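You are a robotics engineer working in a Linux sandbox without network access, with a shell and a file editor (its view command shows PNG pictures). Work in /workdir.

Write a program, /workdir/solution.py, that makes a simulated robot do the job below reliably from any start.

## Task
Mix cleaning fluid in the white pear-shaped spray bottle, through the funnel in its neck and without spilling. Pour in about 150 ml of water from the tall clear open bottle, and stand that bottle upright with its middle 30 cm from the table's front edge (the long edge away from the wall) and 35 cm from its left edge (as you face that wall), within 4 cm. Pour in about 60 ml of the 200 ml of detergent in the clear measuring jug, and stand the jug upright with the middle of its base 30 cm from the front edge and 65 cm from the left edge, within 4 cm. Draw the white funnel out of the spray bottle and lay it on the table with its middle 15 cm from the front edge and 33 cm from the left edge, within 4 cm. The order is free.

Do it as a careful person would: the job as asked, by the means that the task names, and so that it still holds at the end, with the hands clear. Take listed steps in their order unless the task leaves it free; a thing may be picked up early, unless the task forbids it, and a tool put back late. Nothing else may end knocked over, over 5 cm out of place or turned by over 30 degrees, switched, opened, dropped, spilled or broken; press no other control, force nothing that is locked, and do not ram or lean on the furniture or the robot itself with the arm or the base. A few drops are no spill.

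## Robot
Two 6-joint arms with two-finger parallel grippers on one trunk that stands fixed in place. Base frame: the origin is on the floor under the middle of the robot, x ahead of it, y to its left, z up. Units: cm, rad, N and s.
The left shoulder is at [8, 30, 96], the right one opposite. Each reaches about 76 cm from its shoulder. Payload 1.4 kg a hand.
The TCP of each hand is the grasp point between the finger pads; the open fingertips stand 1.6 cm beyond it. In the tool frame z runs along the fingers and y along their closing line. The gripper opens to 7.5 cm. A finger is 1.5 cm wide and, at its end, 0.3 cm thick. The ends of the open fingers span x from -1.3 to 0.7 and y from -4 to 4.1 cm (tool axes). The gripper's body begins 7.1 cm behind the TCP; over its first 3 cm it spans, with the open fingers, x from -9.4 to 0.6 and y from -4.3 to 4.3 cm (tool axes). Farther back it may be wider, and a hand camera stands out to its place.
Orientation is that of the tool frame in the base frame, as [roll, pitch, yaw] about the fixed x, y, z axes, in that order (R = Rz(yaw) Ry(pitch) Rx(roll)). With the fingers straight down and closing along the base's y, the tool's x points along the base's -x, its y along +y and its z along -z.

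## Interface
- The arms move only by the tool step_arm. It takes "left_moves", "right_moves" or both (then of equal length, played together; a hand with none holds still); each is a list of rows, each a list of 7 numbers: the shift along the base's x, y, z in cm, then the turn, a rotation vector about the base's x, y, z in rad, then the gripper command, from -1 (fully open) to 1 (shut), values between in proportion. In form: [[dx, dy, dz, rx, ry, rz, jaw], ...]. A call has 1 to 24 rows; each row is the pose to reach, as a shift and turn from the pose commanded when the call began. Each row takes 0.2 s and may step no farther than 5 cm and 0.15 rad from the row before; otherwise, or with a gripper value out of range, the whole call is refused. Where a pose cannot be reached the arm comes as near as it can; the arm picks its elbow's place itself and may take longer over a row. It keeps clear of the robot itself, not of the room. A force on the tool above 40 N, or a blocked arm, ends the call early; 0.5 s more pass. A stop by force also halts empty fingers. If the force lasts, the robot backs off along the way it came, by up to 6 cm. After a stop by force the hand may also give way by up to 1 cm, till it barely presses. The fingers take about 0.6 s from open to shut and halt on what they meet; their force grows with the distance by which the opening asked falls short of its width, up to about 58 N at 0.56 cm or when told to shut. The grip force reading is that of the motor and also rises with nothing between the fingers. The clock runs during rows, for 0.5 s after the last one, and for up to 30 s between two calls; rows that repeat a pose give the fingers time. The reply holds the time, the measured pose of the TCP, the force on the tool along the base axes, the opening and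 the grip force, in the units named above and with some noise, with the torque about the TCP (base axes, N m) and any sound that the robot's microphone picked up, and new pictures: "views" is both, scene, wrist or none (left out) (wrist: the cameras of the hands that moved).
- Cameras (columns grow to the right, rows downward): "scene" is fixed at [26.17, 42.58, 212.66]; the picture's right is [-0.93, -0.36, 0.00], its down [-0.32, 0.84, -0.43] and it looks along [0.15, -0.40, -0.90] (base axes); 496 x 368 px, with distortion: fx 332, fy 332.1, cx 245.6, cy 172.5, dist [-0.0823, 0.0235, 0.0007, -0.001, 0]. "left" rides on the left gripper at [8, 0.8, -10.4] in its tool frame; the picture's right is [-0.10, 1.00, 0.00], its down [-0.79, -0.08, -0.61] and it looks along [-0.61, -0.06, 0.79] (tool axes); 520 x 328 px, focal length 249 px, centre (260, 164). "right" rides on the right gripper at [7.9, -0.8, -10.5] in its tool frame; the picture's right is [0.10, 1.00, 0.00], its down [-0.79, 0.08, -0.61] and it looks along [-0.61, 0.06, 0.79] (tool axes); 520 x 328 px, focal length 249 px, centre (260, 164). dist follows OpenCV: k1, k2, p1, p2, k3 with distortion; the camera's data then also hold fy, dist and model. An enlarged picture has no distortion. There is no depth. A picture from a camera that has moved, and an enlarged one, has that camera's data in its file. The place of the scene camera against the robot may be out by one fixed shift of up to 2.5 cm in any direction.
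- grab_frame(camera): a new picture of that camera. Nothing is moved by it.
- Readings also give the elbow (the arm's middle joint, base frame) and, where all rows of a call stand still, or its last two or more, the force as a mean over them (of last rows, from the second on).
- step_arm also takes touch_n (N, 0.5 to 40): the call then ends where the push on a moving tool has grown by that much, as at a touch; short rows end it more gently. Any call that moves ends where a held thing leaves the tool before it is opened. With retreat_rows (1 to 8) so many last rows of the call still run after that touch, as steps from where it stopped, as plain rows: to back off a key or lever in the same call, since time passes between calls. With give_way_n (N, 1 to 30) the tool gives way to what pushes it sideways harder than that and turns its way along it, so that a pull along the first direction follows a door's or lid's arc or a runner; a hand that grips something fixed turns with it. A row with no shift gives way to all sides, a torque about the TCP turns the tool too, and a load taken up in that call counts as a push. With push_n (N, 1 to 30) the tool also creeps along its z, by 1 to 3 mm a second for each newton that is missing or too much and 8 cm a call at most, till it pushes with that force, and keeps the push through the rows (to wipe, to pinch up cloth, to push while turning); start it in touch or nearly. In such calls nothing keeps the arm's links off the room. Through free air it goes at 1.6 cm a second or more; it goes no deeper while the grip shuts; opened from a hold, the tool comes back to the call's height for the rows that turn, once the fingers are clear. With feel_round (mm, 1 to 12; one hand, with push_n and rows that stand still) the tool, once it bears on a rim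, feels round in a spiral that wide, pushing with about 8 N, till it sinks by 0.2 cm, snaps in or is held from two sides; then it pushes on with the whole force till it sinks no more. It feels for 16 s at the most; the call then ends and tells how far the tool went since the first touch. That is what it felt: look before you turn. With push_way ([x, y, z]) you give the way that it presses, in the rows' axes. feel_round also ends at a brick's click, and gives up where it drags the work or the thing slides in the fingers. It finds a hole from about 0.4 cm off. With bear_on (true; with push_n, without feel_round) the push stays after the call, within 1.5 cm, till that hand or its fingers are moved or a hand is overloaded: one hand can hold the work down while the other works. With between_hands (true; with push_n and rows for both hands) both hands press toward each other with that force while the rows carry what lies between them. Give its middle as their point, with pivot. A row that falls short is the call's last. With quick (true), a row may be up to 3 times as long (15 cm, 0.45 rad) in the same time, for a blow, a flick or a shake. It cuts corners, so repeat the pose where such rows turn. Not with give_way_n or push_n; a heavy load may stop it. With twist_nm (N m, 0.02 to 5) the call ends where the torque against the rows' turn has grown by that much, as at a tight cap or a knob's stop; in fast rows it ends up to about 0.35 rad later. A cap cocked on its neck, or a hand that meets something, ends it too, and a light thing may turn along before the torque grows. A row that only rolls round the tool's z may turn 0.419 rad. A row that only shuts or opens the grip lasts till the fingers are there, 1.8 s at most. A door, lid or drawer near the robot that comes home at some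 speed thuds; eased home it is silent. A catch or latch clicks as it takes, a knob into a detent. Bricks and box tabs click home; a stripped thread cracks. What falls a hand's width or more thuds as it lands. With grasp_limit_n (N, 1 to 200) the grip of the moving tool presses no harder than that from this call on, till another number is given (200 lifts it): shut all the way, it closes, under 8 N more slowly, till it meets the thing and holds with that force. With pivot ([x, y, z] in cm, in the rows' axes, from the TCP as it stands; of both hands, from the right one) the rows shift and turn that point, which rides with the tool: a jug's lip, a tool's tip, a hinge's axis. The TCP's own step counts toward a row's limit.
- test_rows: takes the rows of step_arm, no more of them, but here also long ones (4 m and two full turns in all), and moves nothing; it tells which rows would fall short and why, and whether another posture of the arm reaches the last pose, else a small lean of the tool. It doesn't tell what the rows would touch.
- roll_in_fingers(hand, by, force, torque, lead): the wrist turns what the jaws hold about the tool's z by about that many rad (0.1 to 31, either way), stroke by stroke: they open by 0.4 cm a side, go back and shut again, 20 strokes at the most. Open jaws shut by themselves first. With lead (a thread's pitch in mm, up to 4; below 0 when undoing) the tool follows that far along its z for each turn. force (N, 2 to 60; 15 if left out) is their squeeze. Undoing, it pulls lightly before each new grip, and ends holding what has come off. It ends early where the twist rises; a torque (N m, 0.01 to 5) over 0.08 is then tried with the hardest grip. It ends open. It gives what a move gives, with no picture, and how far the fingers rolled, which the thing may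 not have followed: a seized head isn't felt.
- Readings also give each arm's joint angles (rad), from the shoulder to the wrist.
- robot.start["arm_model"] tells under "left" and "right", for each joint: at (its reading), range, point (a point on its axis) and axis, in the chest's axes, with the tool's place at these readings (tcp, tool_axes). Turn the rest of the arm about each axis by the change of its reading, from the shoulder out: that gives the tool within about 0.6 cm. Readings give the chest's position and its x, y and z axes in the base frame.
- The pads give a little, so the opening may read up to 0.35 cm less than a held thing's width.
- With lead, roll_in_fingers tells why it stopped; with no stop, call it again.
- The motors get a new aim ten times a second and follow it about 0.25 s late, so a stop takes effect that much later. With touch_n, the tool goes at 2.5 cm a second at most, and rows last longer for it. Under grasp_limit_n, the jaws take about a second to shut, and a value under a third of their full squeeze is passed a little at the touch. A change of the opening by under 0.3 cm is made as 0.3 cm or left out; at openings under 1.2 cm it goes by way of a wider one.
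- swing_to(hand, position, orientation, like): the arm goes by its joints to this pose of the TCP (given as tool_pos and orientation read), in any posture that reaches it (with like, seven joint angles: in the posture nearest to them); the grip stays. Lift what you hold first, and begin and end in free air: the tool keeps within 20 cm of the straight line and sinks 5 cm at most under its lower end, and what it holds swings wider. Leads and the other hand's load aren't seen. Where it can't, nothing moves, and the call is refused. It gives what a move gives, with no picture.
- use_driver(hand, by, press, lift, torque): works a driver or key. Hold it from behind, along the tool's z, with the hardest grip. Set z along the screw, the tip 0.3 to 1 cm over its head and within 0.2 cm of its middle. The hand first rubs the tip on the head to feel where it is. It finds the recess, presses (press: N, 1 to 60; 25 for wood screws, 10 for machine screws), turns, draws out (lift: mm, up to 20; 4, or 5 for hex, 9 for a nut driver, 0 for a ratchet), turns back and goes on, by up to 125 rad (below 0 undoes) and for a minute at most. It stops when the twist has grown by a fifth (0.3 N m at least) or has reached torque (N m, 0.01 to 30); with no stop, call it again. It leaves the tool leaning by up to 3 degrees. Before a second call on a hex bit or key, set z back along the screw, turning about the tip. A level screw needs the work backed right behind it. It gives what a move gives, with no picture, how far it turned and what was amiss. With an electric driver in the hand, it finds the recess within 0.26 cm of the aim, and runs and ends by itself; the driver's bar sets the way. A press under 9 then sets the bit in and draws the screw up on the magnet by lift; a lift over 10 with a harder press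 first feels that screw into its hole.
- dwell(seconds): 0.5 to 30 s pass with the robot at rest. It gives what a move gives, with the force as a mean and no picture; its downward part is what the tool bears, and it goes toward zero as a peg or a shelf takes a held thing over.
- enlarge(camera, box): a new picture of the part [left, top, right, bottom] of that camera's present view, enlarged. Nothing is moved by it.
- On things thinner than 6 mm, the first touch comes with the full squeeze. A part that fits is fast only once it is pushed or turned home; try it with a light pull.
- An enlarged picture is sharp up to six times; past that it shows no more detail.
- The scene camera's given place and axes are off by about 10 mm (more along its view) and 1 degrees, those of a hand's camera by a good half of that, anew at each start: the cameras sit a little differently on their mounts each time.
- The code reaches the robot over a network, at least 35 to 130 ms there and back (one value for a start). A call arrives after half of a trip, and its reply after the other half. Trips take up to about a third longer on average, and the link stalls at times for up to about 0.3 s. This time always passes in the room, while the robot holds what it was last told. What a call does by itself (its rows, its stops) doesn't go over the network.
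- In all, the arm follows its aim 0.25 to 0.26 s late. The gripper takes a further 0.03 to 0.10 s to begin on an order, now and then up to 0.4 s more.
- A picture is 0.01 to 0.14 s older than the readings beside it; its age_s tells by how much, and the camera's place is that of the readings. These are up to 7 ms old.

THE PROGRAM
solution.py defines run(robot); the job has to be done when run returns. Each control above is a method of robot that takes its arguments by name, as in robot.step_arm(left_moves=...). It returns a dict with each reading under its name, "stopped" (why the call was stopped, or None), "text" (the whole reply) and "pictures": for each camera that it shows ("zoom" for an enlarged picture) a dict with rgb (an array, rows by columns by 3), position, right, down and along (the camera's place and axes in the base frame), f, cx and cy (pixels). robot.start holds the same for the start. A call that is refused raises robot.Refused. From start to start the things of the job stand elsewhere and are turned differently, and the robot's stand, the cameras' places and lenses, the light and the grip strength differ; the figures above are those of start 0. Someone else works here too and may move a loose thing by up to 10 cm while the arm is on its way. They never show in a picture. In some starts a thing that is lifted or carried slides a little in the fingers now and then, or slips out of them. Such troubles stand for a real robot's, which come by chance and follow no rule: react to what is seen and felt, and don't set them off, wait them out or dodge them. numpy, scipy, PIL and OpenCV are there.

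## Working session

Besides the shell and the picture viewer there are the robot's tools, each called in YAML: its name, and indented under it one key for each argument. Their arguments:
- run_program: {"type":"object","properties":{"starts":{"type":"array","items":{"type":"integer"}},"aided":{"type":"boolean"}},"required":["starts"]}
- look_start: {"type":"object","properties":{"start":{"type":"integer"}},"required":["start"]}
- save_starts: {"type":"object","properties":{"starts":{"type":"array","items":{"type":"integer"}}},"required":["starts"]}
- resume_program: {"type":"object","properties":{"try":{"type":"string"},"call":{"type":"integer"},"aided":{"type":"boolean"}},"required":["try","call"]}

Start 0 reads:
t: 0.0
left_tool_pos: [30.35, 30.0, 103.34]
left_orientation: [3.135, -0.007, 3.133]
left_ft_force: [-0.2, -0.3, -0.8]
left_moment: [0.03, -0.02, 0.0]
left_gripper_width: 7.51
left_grip_force: 0.1
left_joint angles: [0.005, 0.084, 0.0, 1.527, 1.538, 1.578, -0.005]
left_elbow: [10.2, 29.99, 122.32]
right_tool_pos: [23.73, -46.41, 103.47]
right_orientation: [-3.128, 0.002, 3.136]
right_ft_force: [-0.8, 0.8, 0.2]
right_moment: [-0.06, 0.0, 0.01]
right_gripper_width: 7.51
right_grip_force: 0.2
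right_joint angles: [-0.632, 0.023, 0.0, 1.583, 1.525, 1.581, -0.627]
right_elbow: [8.08, -31.51, 122.39]
chest position: [-0.0, 0.0, 95.99]
chest axes: [[1.0, 0.0, 0.0], [0.0, 1.0, 0.0], [0.0, 0.0, 1.0]]
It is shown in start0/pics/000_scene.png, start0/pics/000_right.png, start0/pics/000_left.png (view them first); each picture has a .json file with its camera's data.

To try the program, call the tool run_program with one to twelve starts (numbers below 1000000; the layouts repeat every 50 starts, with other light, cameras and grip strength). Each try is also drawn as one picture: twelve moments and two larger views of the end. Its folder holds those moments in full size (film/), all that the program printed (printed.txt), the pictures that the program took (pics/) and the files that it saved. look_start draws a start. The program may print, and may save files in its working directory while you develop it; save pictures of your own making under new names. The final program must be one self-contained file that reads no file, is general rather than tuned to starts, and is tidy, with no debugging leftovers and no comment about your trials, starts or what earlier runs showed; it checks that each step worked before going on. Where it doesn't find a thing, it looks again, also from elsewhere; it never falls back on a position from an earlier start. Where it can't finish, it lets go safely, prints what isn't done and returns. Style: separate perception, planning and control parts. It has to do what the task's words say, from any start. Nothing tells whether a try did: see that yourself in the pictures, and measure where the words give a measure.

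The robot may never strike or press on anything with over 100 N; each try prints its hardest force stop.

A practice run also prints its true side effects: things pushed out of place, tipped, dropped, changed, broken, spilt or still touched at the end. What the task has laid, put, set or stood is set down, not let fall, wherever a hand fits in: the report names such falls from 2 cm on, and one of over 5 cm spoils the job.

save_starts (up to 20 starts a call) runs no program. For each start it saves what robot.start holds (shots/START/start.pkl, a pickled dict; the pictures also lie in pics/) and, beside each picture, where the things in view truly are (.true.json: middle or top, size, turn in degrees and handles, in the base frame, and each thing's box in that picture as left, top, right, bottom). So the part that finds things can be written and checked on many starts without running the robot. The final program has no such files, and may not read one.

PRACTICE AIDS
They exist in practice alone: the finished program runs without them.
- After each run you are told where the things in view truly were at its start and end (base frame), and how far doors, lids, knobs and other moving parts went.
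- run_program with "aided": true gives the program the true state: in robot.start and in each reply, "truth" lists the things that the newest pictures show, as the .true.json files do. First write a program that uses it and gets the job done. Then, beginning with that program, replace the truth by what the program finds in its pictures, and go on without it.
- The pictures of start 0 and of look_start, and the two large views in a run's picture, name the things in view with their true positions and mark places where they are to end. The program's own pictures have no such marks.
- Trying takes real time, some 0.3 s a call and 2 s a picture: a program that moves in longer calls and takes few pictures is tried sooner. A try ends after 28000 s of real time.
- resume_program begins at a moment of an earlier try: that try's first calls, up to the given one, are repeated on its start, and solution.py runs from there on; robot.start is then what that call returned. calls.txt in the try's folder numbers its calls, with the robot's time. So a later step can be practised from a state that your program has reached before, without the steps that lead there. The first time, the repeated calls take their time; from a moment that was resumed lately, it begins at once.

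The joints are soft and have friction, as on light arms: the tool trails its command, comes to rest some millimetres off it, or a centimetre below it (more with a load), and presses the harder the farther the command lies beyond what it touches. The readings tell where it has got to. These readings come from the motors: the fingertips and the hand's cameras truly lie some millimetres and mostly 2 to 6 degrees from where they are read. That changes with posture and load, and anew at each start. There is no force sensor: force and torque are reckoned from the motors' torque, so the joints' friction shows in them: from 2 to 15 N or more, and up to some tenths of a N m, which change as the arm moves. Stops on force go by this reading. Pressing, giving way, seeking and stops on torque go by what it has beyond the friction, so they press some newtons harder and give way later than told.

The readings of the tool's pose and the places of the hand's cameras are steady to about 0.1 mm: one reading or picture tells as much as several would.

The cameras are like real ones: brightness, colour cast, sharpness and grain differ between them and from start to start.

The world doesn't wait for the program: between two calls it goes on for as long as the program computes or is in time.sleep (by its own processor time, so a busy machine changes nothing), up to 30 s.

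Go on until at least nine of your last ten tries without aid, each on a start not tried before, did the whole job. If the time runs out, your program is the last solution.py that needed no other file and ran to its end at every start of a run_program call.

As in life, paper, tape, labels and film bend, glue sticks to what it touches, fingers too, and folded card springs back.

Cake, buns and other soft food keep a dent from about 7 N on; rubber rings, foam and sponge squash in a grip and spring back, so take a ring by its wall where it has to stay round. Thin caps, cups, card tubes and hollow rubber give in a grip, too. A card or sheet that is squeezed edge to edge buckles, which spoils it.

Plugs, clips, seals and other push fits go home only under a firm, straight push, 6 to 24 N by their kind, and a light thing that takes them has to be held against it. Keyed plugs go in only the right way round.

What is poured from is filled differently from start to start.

```bash
cd /workdir && ls -laR . | head -50 && cat start0/pics/*.json; nproc; free -g; python3 -c "import cv2, numpy, scipy; print(cv2.__version__, numpy.__version__, scipy.__version__)"; python3 --version; pip list 2>/dev/null
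```

```text
.:
total 16
drwxr-xr-x  4 agent agent 4096 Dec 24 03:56 .
drwxr-xr-x 22 root  root  4096 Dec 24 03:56 ..
drwxr-xr-x  2 agent agent 4096 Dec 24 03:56 pics
drwxr-xr-x  3 agent agent 4096 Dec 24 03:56 start0

./pics:
total 8
drwxr-xr-x 2 agent agent 4096 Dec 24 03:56 .
drwxr-xr-x 4 agent agent 4096 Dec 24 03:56 ..

./start0:
total 12
drwxr-xr-x 3 agent agent 4096 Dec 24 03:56 .
drwxr-xr-x 4 agent agent 4096 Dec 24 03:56 ..
drwxr-xr-x 2 agent agent 4096 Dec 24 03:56 pics

./start0/pics:
total 672
drwxr-xr-x 2 agent agent   4096 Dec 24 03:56 .
drwxr-xr-x 3 agent agent   4096 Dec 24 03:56 ..
-rw-r--r-- 1 agent agent    194 Jan  1  1970 000_left.json
-rw-r--r-- 1 agent agent 189657 Jan  1  1970 000_left.png
-rw-r--r-- 1 agent agent    198 Jan  1  1970 000_right.json
-rw-r--r-- 1 agent agent 220742 Jan  1  1970 000_right.png
-rw-r--r-- 1 agent agent    275 Jan  1  1970 000_scene.json
-rw-r--r-- 1 agent agent 253521 Jan  1  1970 000_scene.png
{"position": [22.29, 30.76, 113.7], "right": [0.1069, 0.9942, 0.0061], "down": [0.7907, -0.0887, 0.6057], "along": [0.6029, -0.06, -0.7956], "f": 249.4, "cx": 260.0, "cy": 164.0, "age_s": 0.095}{"position": [15.71, -46.93, 114.01], "right": [-0.0917, 0.9957, -0.0143], "down": [0.7866, 0.0812, 0.6121], "along": [0.6107, 0.0449, -0.7907], "f": 249.4, "cx": 260.0, "cy": 164.0, "age_s": 0.098}{"position": [26.17, 42.58, 212.66], "right": [-0.9342, -0.3568, 0.0], "down": [-0.3216, 0.8422, -0.4328], "along": [0.1544, -0.4043, -0.9015], "f": 332.0, "cx": 245.6, "cy": 172.5, "fy": 332.1, "dist": [-0.0823, 0.0235, 0.0007, -0.001, 0], "model": "radial", "age_s": 0.074}2
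               total        used        free      shared  buff/cache   available
Mem:               3           0           3           0           0           3
Swap:              0           0           0
4.12.0 2.3.5 1.16.1
Python 3.13.15
```

View /workdir/start0/pics/000_scene.png

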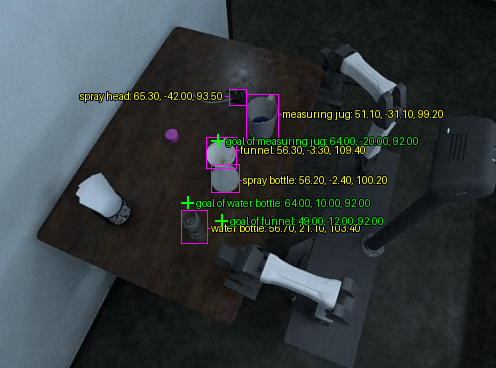

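View /workdir/start0/pics/000_right.png

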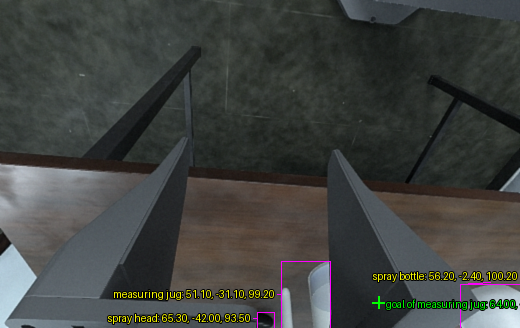

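View /workdir/start0/pics/000_left.png

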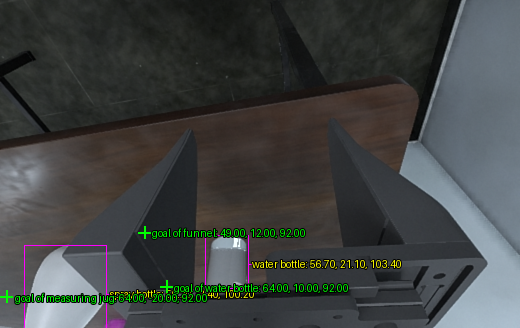

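save_starts:
  starts: [0,1,2,3,4,5,6,7,8,9,10,11,12,13,14,15,16,17,18,19]

```text
shots/0: start.pkl, pics/000_scene.true.json, pics/000_right.true.json, pics/000_left.true.json
shots/1: start.pkl, pics/000_scene.true.json, pics/000_right.true.json, pics/000_left.true.json
shots/2: start.pkl, pics/000_scene.true.json, pics/000_right.true.json, pics/000_left.true.json
shots/3: start.pkl, pics/000_scene.true.json, pics/000_right.true.json, pics/000_left.true.json
shots/4: start.pkl, pics/000_scene.true.json, pics/000_right.true.json, pics/000_left.true.json
shots/5: start.pkl, pics/000_scene.true.json, pics/000_right.true.json, pics/000_left.true.json
shots/6: start.pkl, pics/000_scene.true.json, pics/000_right.true.json, pics/000_left.true.json
shots/7: start.pkl, pics/000_scene.true.json, pics/000_right.true.json, pics/000_left.true.json
shots/8: start.pkl, pics/000_scene.true.json, pics/000_right.true.json, pics/000_left.true.json
shots/9: start.pkl, pics/000_scene.true.json, pics/000_right.true.json, pics/000_left.true.json
shots/10: start.pkl, pics/000_scene.true.json, pics/000_right.true.json, pics/000_left.true.json
shots/11: start.pkl, pics/000_scene.true.json, pics/000_right.true.json, pics/000_left.true.json
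shots/12: start.pkl, pics/000_scene.true.json, pics/000_right.true.json, pics/000_left.true.json
shots/13: start.pkl, pics/000_scene.true.json, pics/000_right.true.json, pics/000_left.true.json
shots/14: start.pkl, pics/000_scene.true.json, pics/000_right.true.json, pics/000_left.true.json
shots/15: start.pkl, pics/000_scene.true.json, pics/000_right.true.json, pics/000_left.true.json
shots/16: start.pkl, pics/000_scene.true.json, pics/000_right.true.json, pics/000_left.true.json
shots/17: start.pkl, pics/000_scene.true.json, pics/000_right.true.json, pics/000_left.true.json
shots/18: start.pkl, pics/000_scene.true.json, pics/000_right.true.json, pics/000_left.true.json
shots/19: start.pkl, pics/000_scene.true.json, pics/000_right.true.json, pics/000_left.true.json
```

```bash
cd /workdir && ls -R shots/0; cat shots/0/pics/*.true.json; python3 -c "
import pickle, numpy as np
d=pickle.load(open('shots/0/start.pkl','rb'))
for k,v in d.items():
    if k=='pictures':
        for c,p in v.items():
            print(c,{a:(b.shape if hasattr(b,'shape') and a=='rgb' else b) for a,b in p.items()})
    else: print(k,repr(v))
"
```

```text
shots/0:
pics
start.pkl

shots/0/pics:
000_left.json
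000_left.png
000_left.true.json
000_right.json
000_right.png
000_right.true.json
000_scene.json
000_scene.png
000_scene.true.json
{"time_s": 0.0, "things": [{"name": "water bottle", "centre": [56.7, 21.1, 103.4], "size": [5.8, 5.8, 22.9], "yaw": -176.0, "tilt": 0, "foot_top_z": [92.0, 114.9], "box": [205, 235, 248, 288]}, {"name": "spray bottle", "centre": [56.2, -2.4, 100.2], "size": [10.8, 10.8, 16.5], "yaw": 94.0, "tilt": 0, "foot_top_z": [92.0, 108.5], "box": [24, 245, 106, 328]}, {"name": "brown table", "top": [74.5, -15.0, 92.0], "size": [116.0, 77.0], "yaw": -90.0}, {"name": "measuring jug", "centre": [51.1, -31.1, 99.2], "size": [17.3, 12.0, 14.5], "yaw": -97.0, "tilt": 0, "foot_top_z": [92.0, 106.5], "handles": [[50.2, -39.0, 100.0]]}, {"name": "funnel", "centre": [56.3, -3.3, 109.4], "size": [11.5, 9.6, 9.7], "yaw": 94.0, "tilt": 0, "foot_top_z": [104.6, 114.3]}, {"name": "spray head", "centre": [65.3, -42.0, 93.5], "moves": "turns", "axis": [-0.77, -0.64, -0.08], "pivot": [67.4, -40.2, 93.7], "now": -0.0, "shut_open": [0.0, 360.0]}]}{"time_s": 0.0, "things": [{"name": "water bottle", "centre": [56.7, 21.1, 103.4], "size": [5.8, 5.8, 22.9], "yaw": -176.0, "tilt": 0, "foot_top_z": [92.0, 114.9]}, {"name": "spray bottle", "centre": [56.2, -2.4, 100.2], "size": [10.8, 10.8, 16.5], "yaw": 94.0, "tilt": 0, "foot_top_z": [92.0, 108.5], "box": [460, 284, 520, 328]}, {"name": "brown table", "top": [74.5, -15.0, 92.0], "size": [116.0, 77.0], "yaw": -90.0}, {"name": "measuring jug", "centre": [51.1, -31.1, 99.2], "size": [17.3, 12.0, 14.5], "yaw": -97.0, "tilt": 0, "foot_top_z": [92.0, 106.5], "handles": [[50.2, -39.0, 100.0]], "box": [281, 261, 330, 328]}, {"name": "funnel", "centre": [56.3, -3.3, 109.4], "size": [11.5, 9.6, 9.7], "yaw": 94.0, "tilt": 0, "foot_top_z": [104.6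, 114.3]}, {"name": "spray head", "centre": [65.3, -42.0, 93.5], "moves": "turns", "axis": [-0.77, -0.64, -0.08], "pivot": [67.4, -40.2, 93.7], "now": -0.0, "shut_open": [0.0, 360.0], "box": [257, 312, 274, 328]}]}{"time_s": 0.0, "things": [{"name": "water bottle", "centre": [56.7, 21.1, 103.4], "size": [5.8, 5.8, 22.9], "yaw": -176.0, "tilt": 0, "foot_top_z": [92.0, 114.9], "box": [181, 210, 207, 243]}, {"name": "spray bottle", "centre": [56.2, -2.4, 100.2], "size": [10.8, 10.8, 16.5], "yaw": 94.0, "tilt": 0, "foot_top_z": [92.0, 108.5], "box": [211, 164, 239, 192]}, {"name": "brown table", "top": [74.5, -15.0, 92.0], "size": [116.0, 77.0], "yaw": -90.0}, {"name": "measuring jug", "centre": [51.1, -31.1, 99.2], "size": [17.3, 12.0, 14.5], "yaw": -97.0, "tilt": 0, "foot_top_z": [92.0, 106.5], "handles": [[50.2, -39.0, 100.0]], "box": [246, 94, 278, 140]}, {"name": "funnel", "centre": [56.3, -3.3, 109.4], "size": [11.5, 9.6, 9.7], "yaw": 94.0, "tilt": 0, "foot_top_z": [104.6, 114.3], "box": [206, 137, 236, 168]}, {"name": "spray head", "centre": [65.3, -42.0, 93.5], "moves": "turns", "axis": [-0.77, -0.64, -0.08], "pivot": [67.4, -40.2, 93.7], "now": -0.0, "shut_open": [0.0, 360.0], "box": [229, 89, 246, 105]}]}stopped None
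text 't: 0.0\nleft_tool_pos: [30.35, 30.0, 103.34]\nleft_orientation: [3.135, -0.007, 3.133]\nleft_ft_force: [-0.2, -0.3, -0.8]\nleft_moment: [0.03, -0.02, 0.0]\nleft_gripper_width: 7.51\nleft_grip_force: 0.1\nleft_joint angles: [0.005, 0.084, 0.0, 1.527, 1.538, 1.578, -0.005]\nleft_elbow: [10.2, 29.99, 122.32]\nright_tool_pos: [23.73, -46.41, 103.47]\nright_orientation: [-3.128, 0.002, 3.136]\nright_ft_force: [-0.8, 0.8, 0.2]\nright_moment: [-0.06, 0.0, 0.01]\nright_gripper_width: 7.51\nright_grip_force: 0.2\nright_joint angles: [-0.632, 0.023, 0.0, 1.583, 1.525, 1.581, -0.627]\nright_elbow: [8.08, -31.51, 122.39]\nchest position: [-0.0, 0.0, 95.99]\nchest axes: [[1.0, 0.0, 0.0], [0.0, 1.0, 0.0], [0.0, 0.0, 1.0]]'
t 0.0
left_tool_pos [30.35, 30.0, 103.34]
left_orientation [3.135, -0.007, 3.133]
left_ft_force [-0.2, -0.3, -0.8]
left_moment [0.03, -0.02, 0.0]
left_gripper_width 7.51
left_grip_force 0.1
left_joint angles [0.005, 0.084, 0.0, 1.527, 1.538, 1.578, -0.005]
left_elbow [10.2, 29.99, 122.32]
right_tool_pos [23.73, -46.41, 103.47]
right_orientation [-3.128, 0.002, 3.136]
right_ft_force [-0.8, 0.8, 0.2]
right_moment [-0.06, 0.0, 0.01]
right_gripper_width 7.51
right_grip_force 0.2
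right_joint angles [-0.632, 0.023, 0.0, 1.583, 1.525, 1.581, -0.627]
right_elbow [8.08, -31.51, 122.39]
chest position [-0.0, 0.0, 95.99]
chest axes [[1.0, 0.0, 0.0], [0.0, 1.0, 0.0], [0.0, 0.0, 1.0]]
scene {'position': array([ 26.17,  42.58, 212.66]), 'right': array([-0.9342, -0.3568,  0.    ]), 'down': array([-0.3216,  0.8422, -0.4328]), 'along': array([ 0.1544, -0.4043, -0.9015]), 'f': 332.0, 'cx': 245.6, 'cy': 172.5, 'fy': 332.1, 'dist': array([-0.0823,  0.0235,  0.0007, -0.001 ,  0.    ]), 'model': 'radial', 'age_s': 0.074, 'rgb': (368, 496, 3)}
right {'position': array([ 15.71, -46.93, 114.01]), 'right': array([-0.0917,  0.9957, -0.0143]), 'down': array([0.7866, 0.0812, 0.6121]), 'along': array([ 0.6107,  0.0449, -0.7907]), 'f': 249.4, 'cx': 260.0, 'cy': 164.0, 'age_s': 0.098, 'rgb': (328, 520, 3)}
left {'position': array([ 22.29,  30.76, 113.7 ]), 'right': array([0.1069, 0.9942, 0.0061]), 'down': array([ 0.7907, -0.0887,  0.6057]), 'along': array([ 0.6029, -0.06  , -0.7956]), 'f': 249.4, 'cx': 260.0, 'cy': 164.0, 'age_s': 0.095, 'rgb': (328, 520, 3)}
arm_model {'left': {'at': [0.00454, 0.08343, 0.0, 1.52664, 1.53851, 1.57743, -0.00506], 'range': [[-2.58309, 3.01942], [-1.53589, 2.05949], [0.0, 0.0], [0.03491, 3.05433], [-1.53589, 1.53589], [0.03491, 3.10669], [-2.05949, 2.05949]], 'point': [[6.0, 30.0, -4.09], [8.0, 29.99, 0.0], [8.0, 29.99, 0.0], [10.2, 29.98, 26.31], [34.92, 29.87, 31.34], [38.82, 29.85, 23.91], [34.84, 29.89, 20.41]], 'axis': [[0.0, 0.0, -1.0], [0.0045, 1.0, 0.0], [0.0, 0.0, 0.0], [0.0045, 1.0, 0.0], [0.0045, 1.0, 0.0], [1.0, -0.0045, -0.007], [0.007, -0.0067, 1.0]], 'slides': [False, False, False, False, False, False, False], 'tcp': [30.35, 30.02, 7.34], 'tool_axes': [[-0.9999, 0.0096, 0.007], [0.0096, 0.9999, 0.0067], [-0.007, 0.0067, -1.0]]},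 'right': {'at': [-0.63198, 0.02304, 0.0, 1.58336, 1.52507, 1.58179, -0.62622], 'range': [[-2.58309, 3.01942], [-1.53589, 2.05949], [0.0, 0.0], [0.03491, 3.05433], [-1.53589, 1.53589], [0.03491, 3.10669], [-2.05949, 2.05949]], 'point': [[6.0, -30.0, -4.09], [7.62, -31.18, 0.0], [7.62, -31.18, 0.0], [8.11, -31.54, 26.39], [28.03, -46.13, 31.52], [31.28, -48.51, 24.16], [28.1, -46.23, 20.59]], 'axis': [[0.0, 0.0, 1.0], [0.5908, 0.8068, 0.0], [0.0, 0.0, 0.0], [0.5908, 0.8068, 0.0], [0.5908, 0.8068, 0.0], [-0.8068, 0.5908, -0.0101], [0.0017, -0.0148, -0.9999]], 'slides': [False, False, False, False, False, False, False], 'tcp': [23.72, -46.4, 7.48], 'tool_axes': [[-1.0, 0.0059, -0.0018], [0.0059, 0.9999, -0.0148], [0.0017, -0.0148, -0.9999]]}}
```

save_starts:
  starts: [20,21,22,23,24,25,26,27,28,29,30,31,32,33,34,35,36,37,38,39]

```text
shots/20: start.pkl, pics/000_scene.true.json, pics/000_right.true.json, pics/000_left.true.json
shots/21: start.pkl, pics/000_scene.true.json, pics/000_right.true.json, pics/000_left.true.json
shots/22: start.pkl, pics/000_scene.true.json, pics/000_right.true.json, pics/000_left.true.json
shots/23: start.pkl, pics/000_scene.true.json, pics/000_right.true.json, pics/000_left.true.json
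shots/24: start.pkl, pics/000_scene.true.json, pics/000_right.true.json, pics/000_left.true.json
shots/25: start.pkl, pics/000_scene.true.json, pics/000_right.true.json, pics/000_left.true.json
shots/26: start.pkl, pics/000_scene.true.json, pics/000_right.true.json, pics/000_left.true.json
shots/27: start.pkl, pics/000_scene.true.json, pics/000_right.true.json, pics/000_left.true.json
shots/28: start.pkl, pics/000_scene.true.json, pics/000_right.true.json, pics/000_left.true.json
shots/29: start.pkl, pics/000_scene.true.json, pics/000_right.true.json, pics/000_left.true.json
shots/30: start.pkl, pics/000_scene.true.json, pics/000_right.true.json, pics/000_left.true.json
shots/31: start.pkl, pics/000_scene.true.json, pics/000_right.true.json, pics/000_left.true.json
shots/32: start.pkl, pics/000_scene.true.json, pics/000_right.true.json, pics/000_left.true.json
shots/33: start.pkl, pics/000_scene.true.json, pics/000_right.true.json, pics/000_left.true.json
shots/34: start.pkl, pics/000_scene.true.json, pics/000_right.true.json, pics/000_left.true.json
shots/35: start.pkl, pics/000_scene.true.json, pics/000_right.true.json, pics/000_left.true.json
shots/36: start.pkl, pics/000_scene.true.json, pics/000_right.true.json, pics/000_left.true.json
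shots/37: start.pkl, pics/000_scene.true.json, pics/000_right.true.json, pics/000_left.true.json
shots/38: start.pkl, pics/000_scene.true.json, pics/000_right.true.json, pics/000_left.true.json
shots/39: start.pkl, pics/000_scene.true.json, pics/000_right.true.json, pics/000_left.true.json
```

```bash
cd /workdir && mkdir -p dev && cat > dev/lst.py <<'E'
import pickle, json, numpy as np, sys, os
for s in sorted(map(int,os.listdir('shots'))):
    d=pickle.load(open(f'shots/{s}/start.pkl','rb'))
    t=json.load(open(f'shots/{s}/pics/000_scene.true.json'))['things']
    print('==',s,'L',d['left_tool_pos'],'R',d['right_tool_pos'],'chest',d['chest position'],'cam',d['pictures']['scene']['position'],d['pictures']['scene']['f'],d['pictures']['scene']['rgb'].shape,d['pictures']['left']['f'],d['pictures']['left']['rgb'].shape)
    for x in t:
        if x['name']=='spray head': print('   head',x['centre']); continue
        print('   ',x['name'],{k:v for k,v in x.items() if k not in('name','box','tilt')})
E
python3 dev/lst.py | head -150
```

```text
== 0 L [30.35, 30.0, 103.34] R [23.73, -46.41, 103.47] chest [-0.0, 0.0, 95.99] cam [ 26.17  42.58 212.66] 332.0 (368, 496, 3) 249.4 (328, 520, 3)
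    water bottle {'centre': [56.7, 21.1, 103.4], 'size': [5.8, 5.8, 22.9], 'yaw': -176.0, 'foot_top_z': [92.0, 114.9]}
    spray bottle {'centre': [56.2, -2.4, 100.2], 'size': [10.8, 10.8, 16.5], 'yaw': 94.0, 'foot_top_z': [92.0, 108.5]}
    brown table {'top': [74.5, -15.0, 92.0], 'size': [116.0, 77.0], 'yaw': -90.0}
    measuring jug {'centre': [51.1, -31.1, 99.2], 'size': [17.3, 12.0, 14.5], 'yaw': -97.0, 'foot_top_z': [92.0, 106.5], 'handles': [[50.2, -39.0, 100.0]]}
    funnel {'centre': [56.3, -3.3, 109.4], 'size': [11.5, 9.6, 9.7], 'yaw': 94.0, 'foot_top_z': [104.6, 114.3]}
   head [65.3, -42.0, 93.5]
== 1 L [30.6, 29.75, 103.34] R [23.67, -46.33, 103.48] chest [0.01, -0.0, 96.0] cam [  60.19 -111.35  186.51] 381.4 (368, 496, 3) 249.4 (328, 520, 3)
    water bottle {'centre': [53.9, 24.0, 103.4], 'size': [5.8, 5.8, 22.9], 'yaw': 62.0, 'foot_top_z': [92.0, 114.9]}
    spray bottle {'centre': [55.0, -1.5, 100.2], 'size': [10.8, 10.8, 16.5], 'yaw': 12.0, 'foot_top_z': [92.0, 108.5]}
    brown table {'top': [74.5, -15.0, 92.0], 'size': [116.0, 77.0], 'yaw': -90.0}
    measuring jug {'centre': [56.3, -32.2, 99.2], 'size': [17.3, 12.0, 14.5], 'yaw': 80.0, 'foot_top_z': [92.0, 106.5], 'handles': [[57.6, -24.2, 100.0]]}
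    funnel {'centre': [54.1, -1.7, 109.4], 'size': [11.5, 9.6, 9.7], 'yaw': 12.0, 'foot_top_z': [104.6, 114.3]}
   head [65.3, -42.0, 93.5]
== 2 L [30.62, 29.97, 103.29] R [23.68, -46.37, 103.47] chest [-0.01, -0.01, 96.0] cam [  70.26 -115.55  180.62] 350.8 (368, 496, 3) 249.4 (328, 520, 3)
    water bottle {'centre': [57.8, 16.1, 103.4], 'size': [5.8, 5.8, 22.9], 'yaw': 61.0, 'foot_top_z': [92.0, 114.9]}
    spray bottle {'centre': [59.6, -2.3, 100.2], 'size': [10.8, 10.8, 16.5], 'yaw': -82.0, 'foot_top_z': [92.0, 108.5]}
    brown table {'top': [74.5, -15.0, 92.0], 'size': [116.0, 77.0], 'yaw': -90.0}
    measuring jug {'centre': [51.4, -32.3, 99.2], 'size': [17.3, 12.0, 14.5], 'yaw': 171.0, 'foot_top_z': [92.0, 106.5], 'handles': [[43.4, -31.0, 100.0]]}
    funnel {'centre': [59.5, -1.4, 109.4], 'size': [11.5, 9.6, 9.7], 'yaw': -81.0, 'foot_top_z': [104.6, 114.3]}
   head [65.3, -42.0, 93.5]
    spray nozzle {'centre': [67.7, -46.2, 93.0], 'handles': [[67.7, -46.3, 93.0]], 'moves': 'turns', 'axis': [0.64, -0.76, -0.08], 'pivot': [67.2, -45.6, 93.1], 'now': 90.0, 'shut_open': [0.0, 180.0]}
== 3 L [30.72, 29.99, 103.29] R [23.66, -46.24, 103.45] chest [0.0, -0.01, 96.01] cam [  69.69 -109.22  190.04] 351.8 (368, 496, 3) 249.4 (328, 520, 3)
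    water bottle {'centre': [58.5, 21.9, 103.4], 'size': [5.8, 5.8, 22.9], 'yaw': -98.0, 'foot_top_z': [92.0, 114.9]}
    spray bottle {'centre': [55.9, -1.1, 100.2], 'size': [10.8, 10.8, 16.5], 'yaw': -8.0, 'foot_top_z': [92.0, 108.5]}
    brown table {'top': [74.5, -15.0, 92.0], 'size': [116.0, 77.0], 'yaw': -90.0}
    measuring jug {'centre': [53.3, -24.6, 99.2], 'size': [17.3, 12.0, 14.5], 'yaw': 68.0, 'foot_top_z': [92.0, 106.5], 'handles': [[56.3, -17.2, 100.0]]}
    funnel {'centre': [55.0, -1.0, 109.4], 'size': [11.5, 9.6, 9.7], 'yaw': -8.0, 'foot_top_z': [104.6, 114.3]}
   head [65.3, -42.0, 93.5]
== 4 L [30.54, 30.0, 103.34] R [23.81, -46.1, 103.43] chest [-0.01, -0.0, 96.01] cam [ 85.38  52.73 213.72] 432.1 (368, 496, 3) 249.4 (328, 520, 3)
    water bottle {'centre': [55.0, 19.2, 103.4], 'size': [5.8, 5.8, 22.9], 'yaw': -164.0, 'foot_top_z': [92.0, 114.9]}
    spray bottle {'centre': [55.0, -1.9, 100.2], 'size': [10.8, 10.8, 16.5], 'yaw': -1.0, 'foot_top_z': [92.0, 108.5]}
    brown table {'top': [74.5, -15.0, 92.0], 'size': [116.0, 77.0], 'yaw': -90.0}
    measuring jug {'centre': [52.8, -36.6, 99.2], 'size': [17.3, 12.0, 14.5], 'yaw': 96.0, 'foot_top_z': [92.0, 106.5], 'handles': [[52.0, -28.6, 100.0]]}
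    funnel {'centre': [54.1, -1.9, 109.4], 'size': [11.5, 9.6, 9.7], 'yaw': -1.0, 'foot_top_z': [104.6, 114.3]}
   head [65.3, -42.0, 93.5]
== 5 L [30.58, 30.25, 103.3] R [23.69, -46.26, 103.47] chest [-0.0, -0.0, 96.01] cam [  5.61  52.22 196.58] 348.3 (368, 496, 3) 249.4 (328, 520, 3)
    water bottle {'centre': [47.1, 12.0, 103.4], 'size': [5.8, 5.8, 22.9], 'yaw': 110.0, 'foot_top_z': [92.0, 114.9]}
    spray bottle {'centre': [45.5, -2.4, 100.2], 'size': [10.8, 10.8, 16.5], 'yaw': -10.0, 'foot_top_z': [92.0, 108.5]}
    brown table {'top': [69.5, -15.0, 92.0], 'size': [116.0, 77.0], 'yaw': -90.0}
    measuring jug {'centre': [51.9, -22.2, 99.2], 'size': [17.3, 12.0, 14.5], 'yaw': 8.0, 'foot_top_z': [92.0, 106.5], 'handles': [[59.9, -21.1, 100.0]]}
    funnel {'centre': [44.6, -2.2, 109.4], 'size': [11.5, 9.6, 9.7], 'yaw': -10.0, 'foot_top_z': [104.6, 114.3]}
   head [60.3, -42.0, 93.5]
    spray head collar {'centre': [63.1, -39.6, 93.8], 'size': [3.4, 3.4, 2.2], 'yaw': 130.0, 'foot_top_z': [91.8, 95.7]}
    spray head trigger {'centre': [64.6, -43.3, 93.4], 'handles': [[65.9, -43.1, 93.4]], 'moves': 'turns', 'axis': [-0.01, -0.11, 0.99], 'pivot': [61.9, -44.6, 93.2], 'now': -0.0, 'shut_open': [0.0, 20.0]}
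== 6 L [30.55, 29.85, 103.29] R [23.65, -46.31, 103.46] chest [-0.02, -0.01, 96.01] cam [ 72.77  57.53 203.06] 455.9 (368, 496, 3) 249.4 (328, 520, 3)
    water bottle {'centre': [54.6, 15.3, 103.4], 'size': [5.8, 5.8, 22.9], 'yaw': -40.0, 'foot_top_z': [92.0, 114.9]}
    spray bottle {'centre': [57.2, -12.5, 100.2], 'size': [10.8, 10.8, 16.5], 'yaw': 179.0, 'foot_top_z': [92.0, 108.5]}
    brown table {'top': [74.5, -25.0, 92.0], 'size': [116.0, 77.0], 'yaw': -90.0}
    measuring jug {'centre': [48.8, -30.8, 99.2], 'size': [17.3, 12.0, 14.5], 'yaw': -48.0, 'foot_top_z': [92.0, 106.5], 'handles': [[54.2, -36.7, 100.0]]}
    funnel {'centre': [58.1, -12.5, 109.4], 'size': [11.5, 9.6, 9.7], 'yaw': 180.0, 'foot_top_z': [104.6, 114.3]}
   head [65.3, -52.0, 93.5]
== 7 L [31.05, 30.06, 103.27] R [23.47, -46.06, 103.39] chest [-0.01, 0.01, 96.01] cam [  65.18 -111.15  187.37] 369.1 (368, 496, 3) 249.4 (328, 520, 3)
    water bottle {'centre': [54.2, 15.6, 103.4], 'size': [5.8, 5.8, 22.9], 'yaw': -175.0, 'foot_top_z': [92.0, 114.9]}
    spray bottle {'centre': [57.0, -3.7, 100.2], 'size': [10.8, 10.8, 16.5], 'yaw': -98.0, 'foot_top_z': [92.0, 108.5]}
    brown table {'top': [74.5, -15.0, 92.0], 'size': [116.0, 77.0], 'yaw': -90.0}
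    measuring jug {'centre': [52.6, -32.2, 99.2], 'size': [17.3, 12.0, 14.5], 'yaw': 88.0, 'foot_top_z': [92.0, 106.5], 'handles': [[52.8, -24.2, 100.0]]}
    funnel {'centre': [57.1, -2.8, 109.4], 'size': [11.5, 9.6, 9.7], 'yaw': -98.0, 'foot_top_z': [104.6, 114.3]}
   head [65.3, -42.0, 93.5]
== 8 L [30.64, 30.01, 103.34] R [23.73, -46.4, 103.48] chest [0.01, -0.01, 96.02] cam [ -4.29  68.17 224.53] 437.2 (368, 496, 3) 249.4 (328, 520, 3)
    water bottle {'centre': [53.8, 10.2, 103.4], 'size': [5.8, 5.8, 22.9], 'yaw': 98.0, 'foot_top_z': [92.0, 114.9]}
    spray bottle {'centre': [55.0, -4.0, 100.2], 'size': [10.8, 10.8, 16.5], 'yaw': -90.0, 'foot_top_z': [92.0, 108.5]}
    brown table {'top': [74.5, -15.0, 92.0], 'size': [116.0, 77.0], 'yaw': -90.0}
    measuring jug {'centre': [53.8, -31.5, 99.2], 'size': [17.3, 12.0, 14.5], 'yaw': -172.0, 'foot_top_z': [92.0, 106.5], 'handles': [[45.8, -32.6, 100.0]]}
    funnel {'centre': [55.0, -3.1, 109.4], 'size': [11.5, 9.6, 9.7], 'yaw': -90.0, 'foot_top_z': [104.6, 114.3]}
   head [65.3, -42.0, 93.5]
== 9 L [30.59, 30.01, 103.31] R [23.67, -46.28, 103.44] chest [-0.0, -0.0, 96.0] cam [  63.94 -112.35  180.92] 351.6 (368, 496, 3) 249.4 (328, 520, 3)
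    water bottle {'centre': [52.7, 25.0, 103.4], 'size': [5.8, 5.8, 22.9], 'yaw': 50.0, 'foot_top_z': [92.0, 114.9]}
    spray bottle {'centre': [50.0, 1.0, 100.2], 'size': [10.8, 10.8, 16.5], 'yaw': -90.0, 'foot_top_z': [92.0, 108.5]}
    brown table {'top': [69.5, -10.0, 92.0], 'size': [116.0, 77.0], 'yaw': -90.0}
    measuring jug {'centre': [38.2, -22.1, 99.2], 'size': [17.3, 12.0, 14.5], 'yaw': 83.0, 'foot_top_z': [92.0, 106.5], 'handles': [[39.2, -14.2, 100.0]]}
    funnel {'centre': [50.0, 1.9, 109.4], 'size': [11.5, 9.6, 9.7], 'yaw': -90.0, 'foot_top_z': [104.6, 114.3]}
   head [60.3, -37.0, 93.5]
    spray nozzle {'centre': [62.7, -41.2, 93.0], 'handles': [[62.7, -41.3, 93.0]], 'moves': 'turns', 'axis': [0.64, -0.76, -0.08], 'pivot': [62.2, -40.6, 93.1], 'now': 90.0, 'shut_open': [0.0, 180.0]}
    spray head collar {'centre': [63.1, -34.6, 93.8], 'size': [3.4, 3.4, 2.2], 'yaw': 130.0, 'foot_top_z': [91.8, 95.7]}
    spray head trigger {'centre': [64.6, -38.3, 93.4], 'handles': [[65.9, -38.1, 93.4]], 'moves': 'turns', 'axis': [-0.01, -0.11, 0.99], 'pivot': [61.9, -39.6, 93.2], 'now': -0.0, 'shut_open': [0.0, 20.0]}
== 10 L [30.67, 30.01, 103.29] R [23.68, -46.26, 103.45] chest [0.01, -0.0, 95.99] cam [ 27.59 -70.83 213.11] 391.3 (368, 496, 3) 249.4 (328, 520, 3)
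    water bottle {'centre': [48.4, 23.6, 103.4], 'size': [5.8, 5.8, 22.9], 'yaw': -21.0, 'foot_top_z': [92.0, 114.9]}
    spray bottle {'centre': [50.0, 1.0, 100.2], 'size': [10.8, 10.8, 16.5], 'yaw': -90.0, 'foot_top_z': [92.0, 108.5]}
    brown table {'top': [69.5, -10.0, 92.0], 'size': [116.0, 77.0], 'yaw': -90.0}
    measuring jug {'centre': [42.9, -17.2, 99.2], 'size': [17.3, 12.0, 14.5], 'yaw': 175.0, 'foot_top_z': [92.0, 106.5], 'handles': [[34.9, -16.4, 100.0]]}
    funnel {'centre': [50.0, 1.9, 109.4], 'size': [11.5, 9.6, 9.7], 'yaw': -90.0, 'foot_top_z': [104.6, 114.3]}
   head [60.3, -37.0, 93.5]
    spray nozzle {'centre': [62.7, -41.2, 93.0], 'handles': [[62.7, -41.3, 93.0]], 'moves': 'turns', 'axis': [0.64, -0.76, -0.08], 'pivot': [62.2, -40.6, 93.1], 'now': 90.0, 'shut_open': [0.0, 180.0]}
    spray head collar {'centre': [63.1, -34.6, 93.8], 'size': [3.4, 3.4, 2.2], 'yaw': 130.0, 'foot_top_z': [91.8, 95.7]}
    spray head trigger {'centre': [64.6, -38.3, 93.4], 'handles': [[65.9, -38.1, 93.4]], 'moves': 'turns', 'axis': [-0.01, -0.11, 0.99], 'pivot': [61.9, -39.6, 93.2], 'now': -0.0, 'shut_open': [0.0, 20.0]}
== 11 L [30.32, 30.07, 103.24] R [23.79, -46.19, 103.41] chest [0.02, 0.0, 96.0] cam [ 55.47  53.5  204.5 ] 479.1 (368, 496, 3) 249.4 (328, 520, 3)
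    water bottle {'centre': [55.4, 1.9, 103.4], 'size': [5.8, 5.8, 22.9], 'yaw': -161.0, 'foot_top_z': [92.0, 114.9]}
    spray bottle {'centre': [56.5, -21.8, 100.2], 'size': [10.8, 10.8, 16.5], 'yaw': -2.0, 'foot_top_z': [92.0, 108.5]}
    brown table {'top': [74.5, -35.0, 92.0], 'size': [116.0, 77.0], 'yaw': -90.0}
    measuring jug {'centre': [48.8, -40.2, 99.2], 'size': [17.3, 12.0, 14.5], 'yaw': 8.0, 'foot_top_z': [92.0, 106.5], 'handles': [[56.8, -39.0, 100.0]]}
    funnel {'centre': [55.6, -21.8, 109.4], 'size': [11.5, 9.6, 9.7], 'yaw': -2.0, 'foot_top_z': [104.6, 114.3]}
== 12 L [30.57, 29.98, 103.24] R [23.68, -46.3, 103.46] chest [0.0, 0.0, 95.99] cam [  6.39 -77.49 197.19] 374.0 (368, 496, 3) 249.4 (328, 520, 3)
    water bottle {'centre': [54.9, 25.0, 103.4], 'size': [5.8, 5.8, 22.9], 'yaw': 102.0, 'foot_top_z': [92.0, 114.9]}
    spray bottle {'centre': [54.2, -1.9, 100.2], 'size': [10.8, 10.8, 16.5], 'yaw': -169.0, 'foot_top_z': [92.0, 108.5]}
    brown table {'top': [74.5, -15.0, 92.0], 'size': [116.0, 77.0], 'yaw': -90.0}
    measuring jug {'centre': [56.8, -20.6, 99.2], 'size': [17.3, 12.0, 14.5], 'yaw': 7.0, 'foot_top_z': [92.0, 106.5], 'handles': [[64.7, -19.7, 100.0]]}
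    funnel {'centre': [55.1, -1.7, 109.4], 'size': [11.5, 9.6, 9.7], 'yaw': -169.0, 'foot_top_z': [104.6, 114.3]}
   head [65.3, -42.0, 93.5]
    spray nozzle {'centre': [67.7, -46.2, 93.0], 'handles': [[67.7, -46.3, 93.0]], 'moves': 'turns', 'axis': [0.64, -0.76, -0.08], 'pivot': [67.2, -45.6, 93.1], 'now': 90.0, 'shut_open': [0.0, 180.0]}
== 13 L [30.59, 30.01, 103.32] R [23.86, -46.52, 103.5] chest [0.02, -0.01, 96.0] cam [100.96  45.08 214.67] 433.9 (368, 496, 3) 249.4 (328, 520, 3)
    water bottle {'centre': [52.7, 8.6, 103.4], 'size': [5.8, 5.8, 22.9], 'yaw': -132.0, 'foot_top_z': [92.0, 114.9]}
    spray bottle {'centre': [55.0, -4.0, 100.2], 'size': [10.8, 10.8, 16.5], 'yaw': -90.0, 'foot_top_z': [92.0, 108.5]}
    brown table {'top': [74.5, -15.0, 92.0], 'size': [116.0, 77.0], 'yaw': -90.0}
    measuring jug {'centre': [56.0, -26.4, 99.2], 'size': [17.3, 12.0, 14.5], 'yaw': 98.0, 'foot_top_z': [92.0, 106.5], 'handles': [[54.8, -18.4, 100.0]]}
    funnel {'centre': [55.0, -3.1, 109.4], 'size': [11.5, 9.6, 9.7], 'yaw': -90.0, 'foot_top_z': [104.6, 114.3]}
   head [65.3, -42.0, 93.5]
== 14 L [30.54, 29.98, 103.3] R [23.69, -46.29, 103.45] chest [0.02, 0.01, 95.98] cam [ 77.32  92.5  231.29] 479.1 (368, 496, 3) 249.4 (328, 520, 3)
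    water bottle {'centre': [53.6, 26.5, 103.4], 'size': [5.8, 5.8, 22.9], 'yaw': -89.0, 'foot_top_z': [92.0, 114.9]}
    spray bottle {'centre': [52.6, 1.1, 100.2], 'size': [10.8, 10.8, 16.5], 'yaw': -3.0, 'foot_top_z': [92.0, 108.5]}
    brown table {'top': [69.5, -10.0, 92.0], 'size': [116.0, 77.0], 'yaw': -90.0}
    measuring jug {'centre': [49.7, -23.5, 99.2], 'size': [17.3, 12.0, 14.5], 'yaw': -173.0, 'foot_top_z': [92.0, 106.5], 'handles': [[41.8, -24.4, 100.0]]}
    funnel {'centre': [51.7, 1.2, 109.4], 'size': [11.5, 9.6, 9.7], 'yaw': -3.0, 'foot_top_z': [104.6, 114.3]}
   head [60.3, -37.0, 93.5]
    spray nozzle {'centre': [62.7, -41.2, 93.0], 'handles': [[62.7, -41.3, 93.0]], 'moves': 'turns', 'axis': [0.64, -0.76, -0.08], 'pivot': [62.2, -40.6, 93.1], 'now': 90.0, 'shut_open': [0.0, 180.0]}
    spray head collar {'centre': [63.1, -34.6, 93.8], 'size': [3.4, 3.4, 2.2], 'yaw': 130.0, 'foot_top_z': [91.8, 95.7]}
    spray head trigger {'centre': [64.6, -38.3, 93.4], 'handles': [[65.9, -38.1, 93.4]], 'moves': 'turns', 'axis': [-0.01, -0.11, 0.99], 'pivot': [61.9, -39.6, 93.2], 'now': -0.0, 'shut_open': [0.0, 20.0]}
== 15 L [30.56, 29.88, 103.32] R [23.82, -46.18, 103.48] chest [0.02, 0.01, 95.98] cam [100.41  48.64 205.27] 434.7 (368, 496, 3) 249.4 (328, 520, 3)
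    water bottle {'centre': [56.1, -3.0, 103.4], 'size': [5.8, 5.8, 22.9], 'yaw': 89.0, 'foot_top_z': [92.0, 114.9]}
    spray bottle {'centre': [55.0, -14.0, 100.2], 'size': [10.8, 10.8, 16.5], 'yaw': -90.0, 'foot_top_z': [92.0, 108.5]}
    brown table {'top': [74.5, -25.0, 92.0], 'size': [116.0, 77.0], 'yaw': -90.0}
    measuring jug {'centre': [47.8, -44.2, 99.2], 'size': [17.3, 12.0, 14.5], 'yaw': -84.0, 'foot_top_z': [92.0, 106.5], 'handles': [[48.6, -52.1, 100.0]]}
    funnel {'centre': [55.0, -13.1, 109.4], 'size': [11.5, 9.6, 9.7], 'yaw': -90.0, 'foot_top_z': [104.6, 114.3]}
   head [65.3, -52.0, 93.5]
== 16 L [30.34, 30.01, 103.18] R [23.51, -46.05, 103.4] chest [-0.0, -0.01, 96.01] cam [ 57.74  55.41 213.  ] 392.8 (368, 496, 3) 249.4 (328, 520, 3)
    water bottle {'centre': [51.7, 11.4, 103.4], 'size': [5.8, 5.8, 22.9], 'yaw': 51.0, 'foot_top_z': [92.0, 114.9]}
    spray bottle {'centre': [52.7, -0.5, 100.2], 'size': [10.8, 10.8, 16.5], 'yaw': 4.0, 'foot_top_z': [92.0, 108.5]}
    brown table {'top': [74.5, -15.0, 92.0], 'size': [116.0, 77.0], 'yaw': -90.0}
    measuring jug {'centre': [57.0, -21.9, 99.2], 'size': [17.3, 12.0, 14.5], 'yaw': -5.0, 'foot_top_z': [92.0, 106.5], 'handles': [[65.0, -22.5, 100.0]]}
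    funnel {'centre': [51.8, -0.6, 109.4], 'size': [11.5, 9.6, 9.7], 'yaw': 4.0, 'foot_top_z': [104.6, 114.3]}
   head [65.3, -42.0, 93.5]
== 17 L [30.61, 29.99, 103.33] R [23.67, -46.3, 103.46] chest [-0.0, 0.0, 95.99] cam [ 45.23  66.57 205.71] 399.2 (368, 496, 3) 249.4 (328, 520, 3)
    water bottle {'centre': [53.1, 23.5, 103.4], 'size': [5.8, 5.8, 22.9], 'yaw': 20.0, 'foot_top_z': [92.0, 114.9]}
    spray bottle {'centre': [49.9, -2.1, 100.2], 'size': [10.8, 10.8, 16.5], 'yaw': -96.0, 'foot_top_z': [92.0, 108.5]}
    brown table {'top': [69.5, -15.0, 92.0], 'size': [116.0, 77.0], 'yaw': -90.0}
    measuring jug {'centre': [36.8, -23.0, 99.2], 'size': [17.3, 12.0, 14.5], 'yaw': -69.0, 'foot_top_z': [92.0, 106.5], 'handles': [[39.8, -30.4, 100.0]]}
    funnel {'centre': [50.0, -1.2, 109.4], 'size': [11.5, 9.6, 9.7], 'yaw': -96.0, 'foot_top_z': [104.6, 114.3]}
   head [60.3, -42.0, 93.5]
    spray head collar {'centre': [63.1, -39.6, 93.8], 'size': [3.4, 3.4, 2.2], 'yaw': 130.0, 'foot_top_z': [91.8, 95.7]}
    spray head trigger {'centre': [64.6, -43.3, 93.4], 'handles': [[65.9, -43.1, 93.4]], 'moves': 'turns', 'axis': [-0.01, -0.11, 0.99], 'pivot': [61.9, -44.6, 93.2], 'now': -0.0, 'shut_open': [0.0, 20.0]}
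== 18 L [30.6, 29.99, 103.3] R [23.69, -46.26, 103.45] chest [-0.0, -0.01, 96.01] cam [  62.1  -121.22  175.44] 378.2 (368, 496, 3) 249.4 (328, 520, 3)
    water bottle {'centre': [58.3, 17.9, 103.4], 'size': [5.8, 5.8, 22.9], 'yaw': 113.0, 'foot_top_z': [92.0, 114.9]}
    spray bottle {'centre': [55.0, -4.0, 100.2], 'size': [10.8, 10.8, 16.5], 'yaw': -90.0, 'foot_top_z': [92.0, 108.5]}
    brown table {'top': [74.5, -15.0, 92.0], 'size': [116.0, 77.0], 'yaw': -90.0}
    measuring jug {'centre': [41.1, -19.0, 99.2], 'size': [17.3, 12.0, 14.5], 'yaw': 90.0, 'foot_top_z': [92.0, 106.5], 'handles': [[41.2, -11.0, 100.0]]}
    funnel {'centre': [55.0, -3.1, 109.4], 'size': [11.5, 9.6, 9.7], 'yaw': -90.0, 'foot_top_z': [104.6, 114.3]}
   head [65.3, -42.0, 93.5]
    spray nozzle {'centre': [67.7, -46.2, 93.0], 'handles': [[67.7, -46.3, 93.0]], 'moves': 'turns', 'axis': [0.64, -0.76, -0.08], 'pivot': [67.2, -45.6, 93.1], 'now': 90.0, 'shut_open': [0.0, 180.0]}
== 19 L [30.59, 30.05, 103.27] R [23.79, -46.03, 103.37] chest [-0.02, -0.02, 95.99] cam [  8.82 -71.19 207.83] 395.8 (368, 496, 3) 249.4 (328, 520, 3)
    water bottle {'centre': [55.0, 14.0, 103.4], 'size': [5.8, 5.8, 22.9], 'yaw': -90.0, 'foot_top_z': [92.0, 114.9]}Traceback (most recent call last):
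  File "/workdir/dev/lst.py", line 7, in <module>
    if x['name']=='spray head': print('   head',x['centre']); continue
                                ~~~~~^^^^^^^^^^^^^^^^^^^^^^^
BrokenPipeError: [Errno 32] Broken pipe
```

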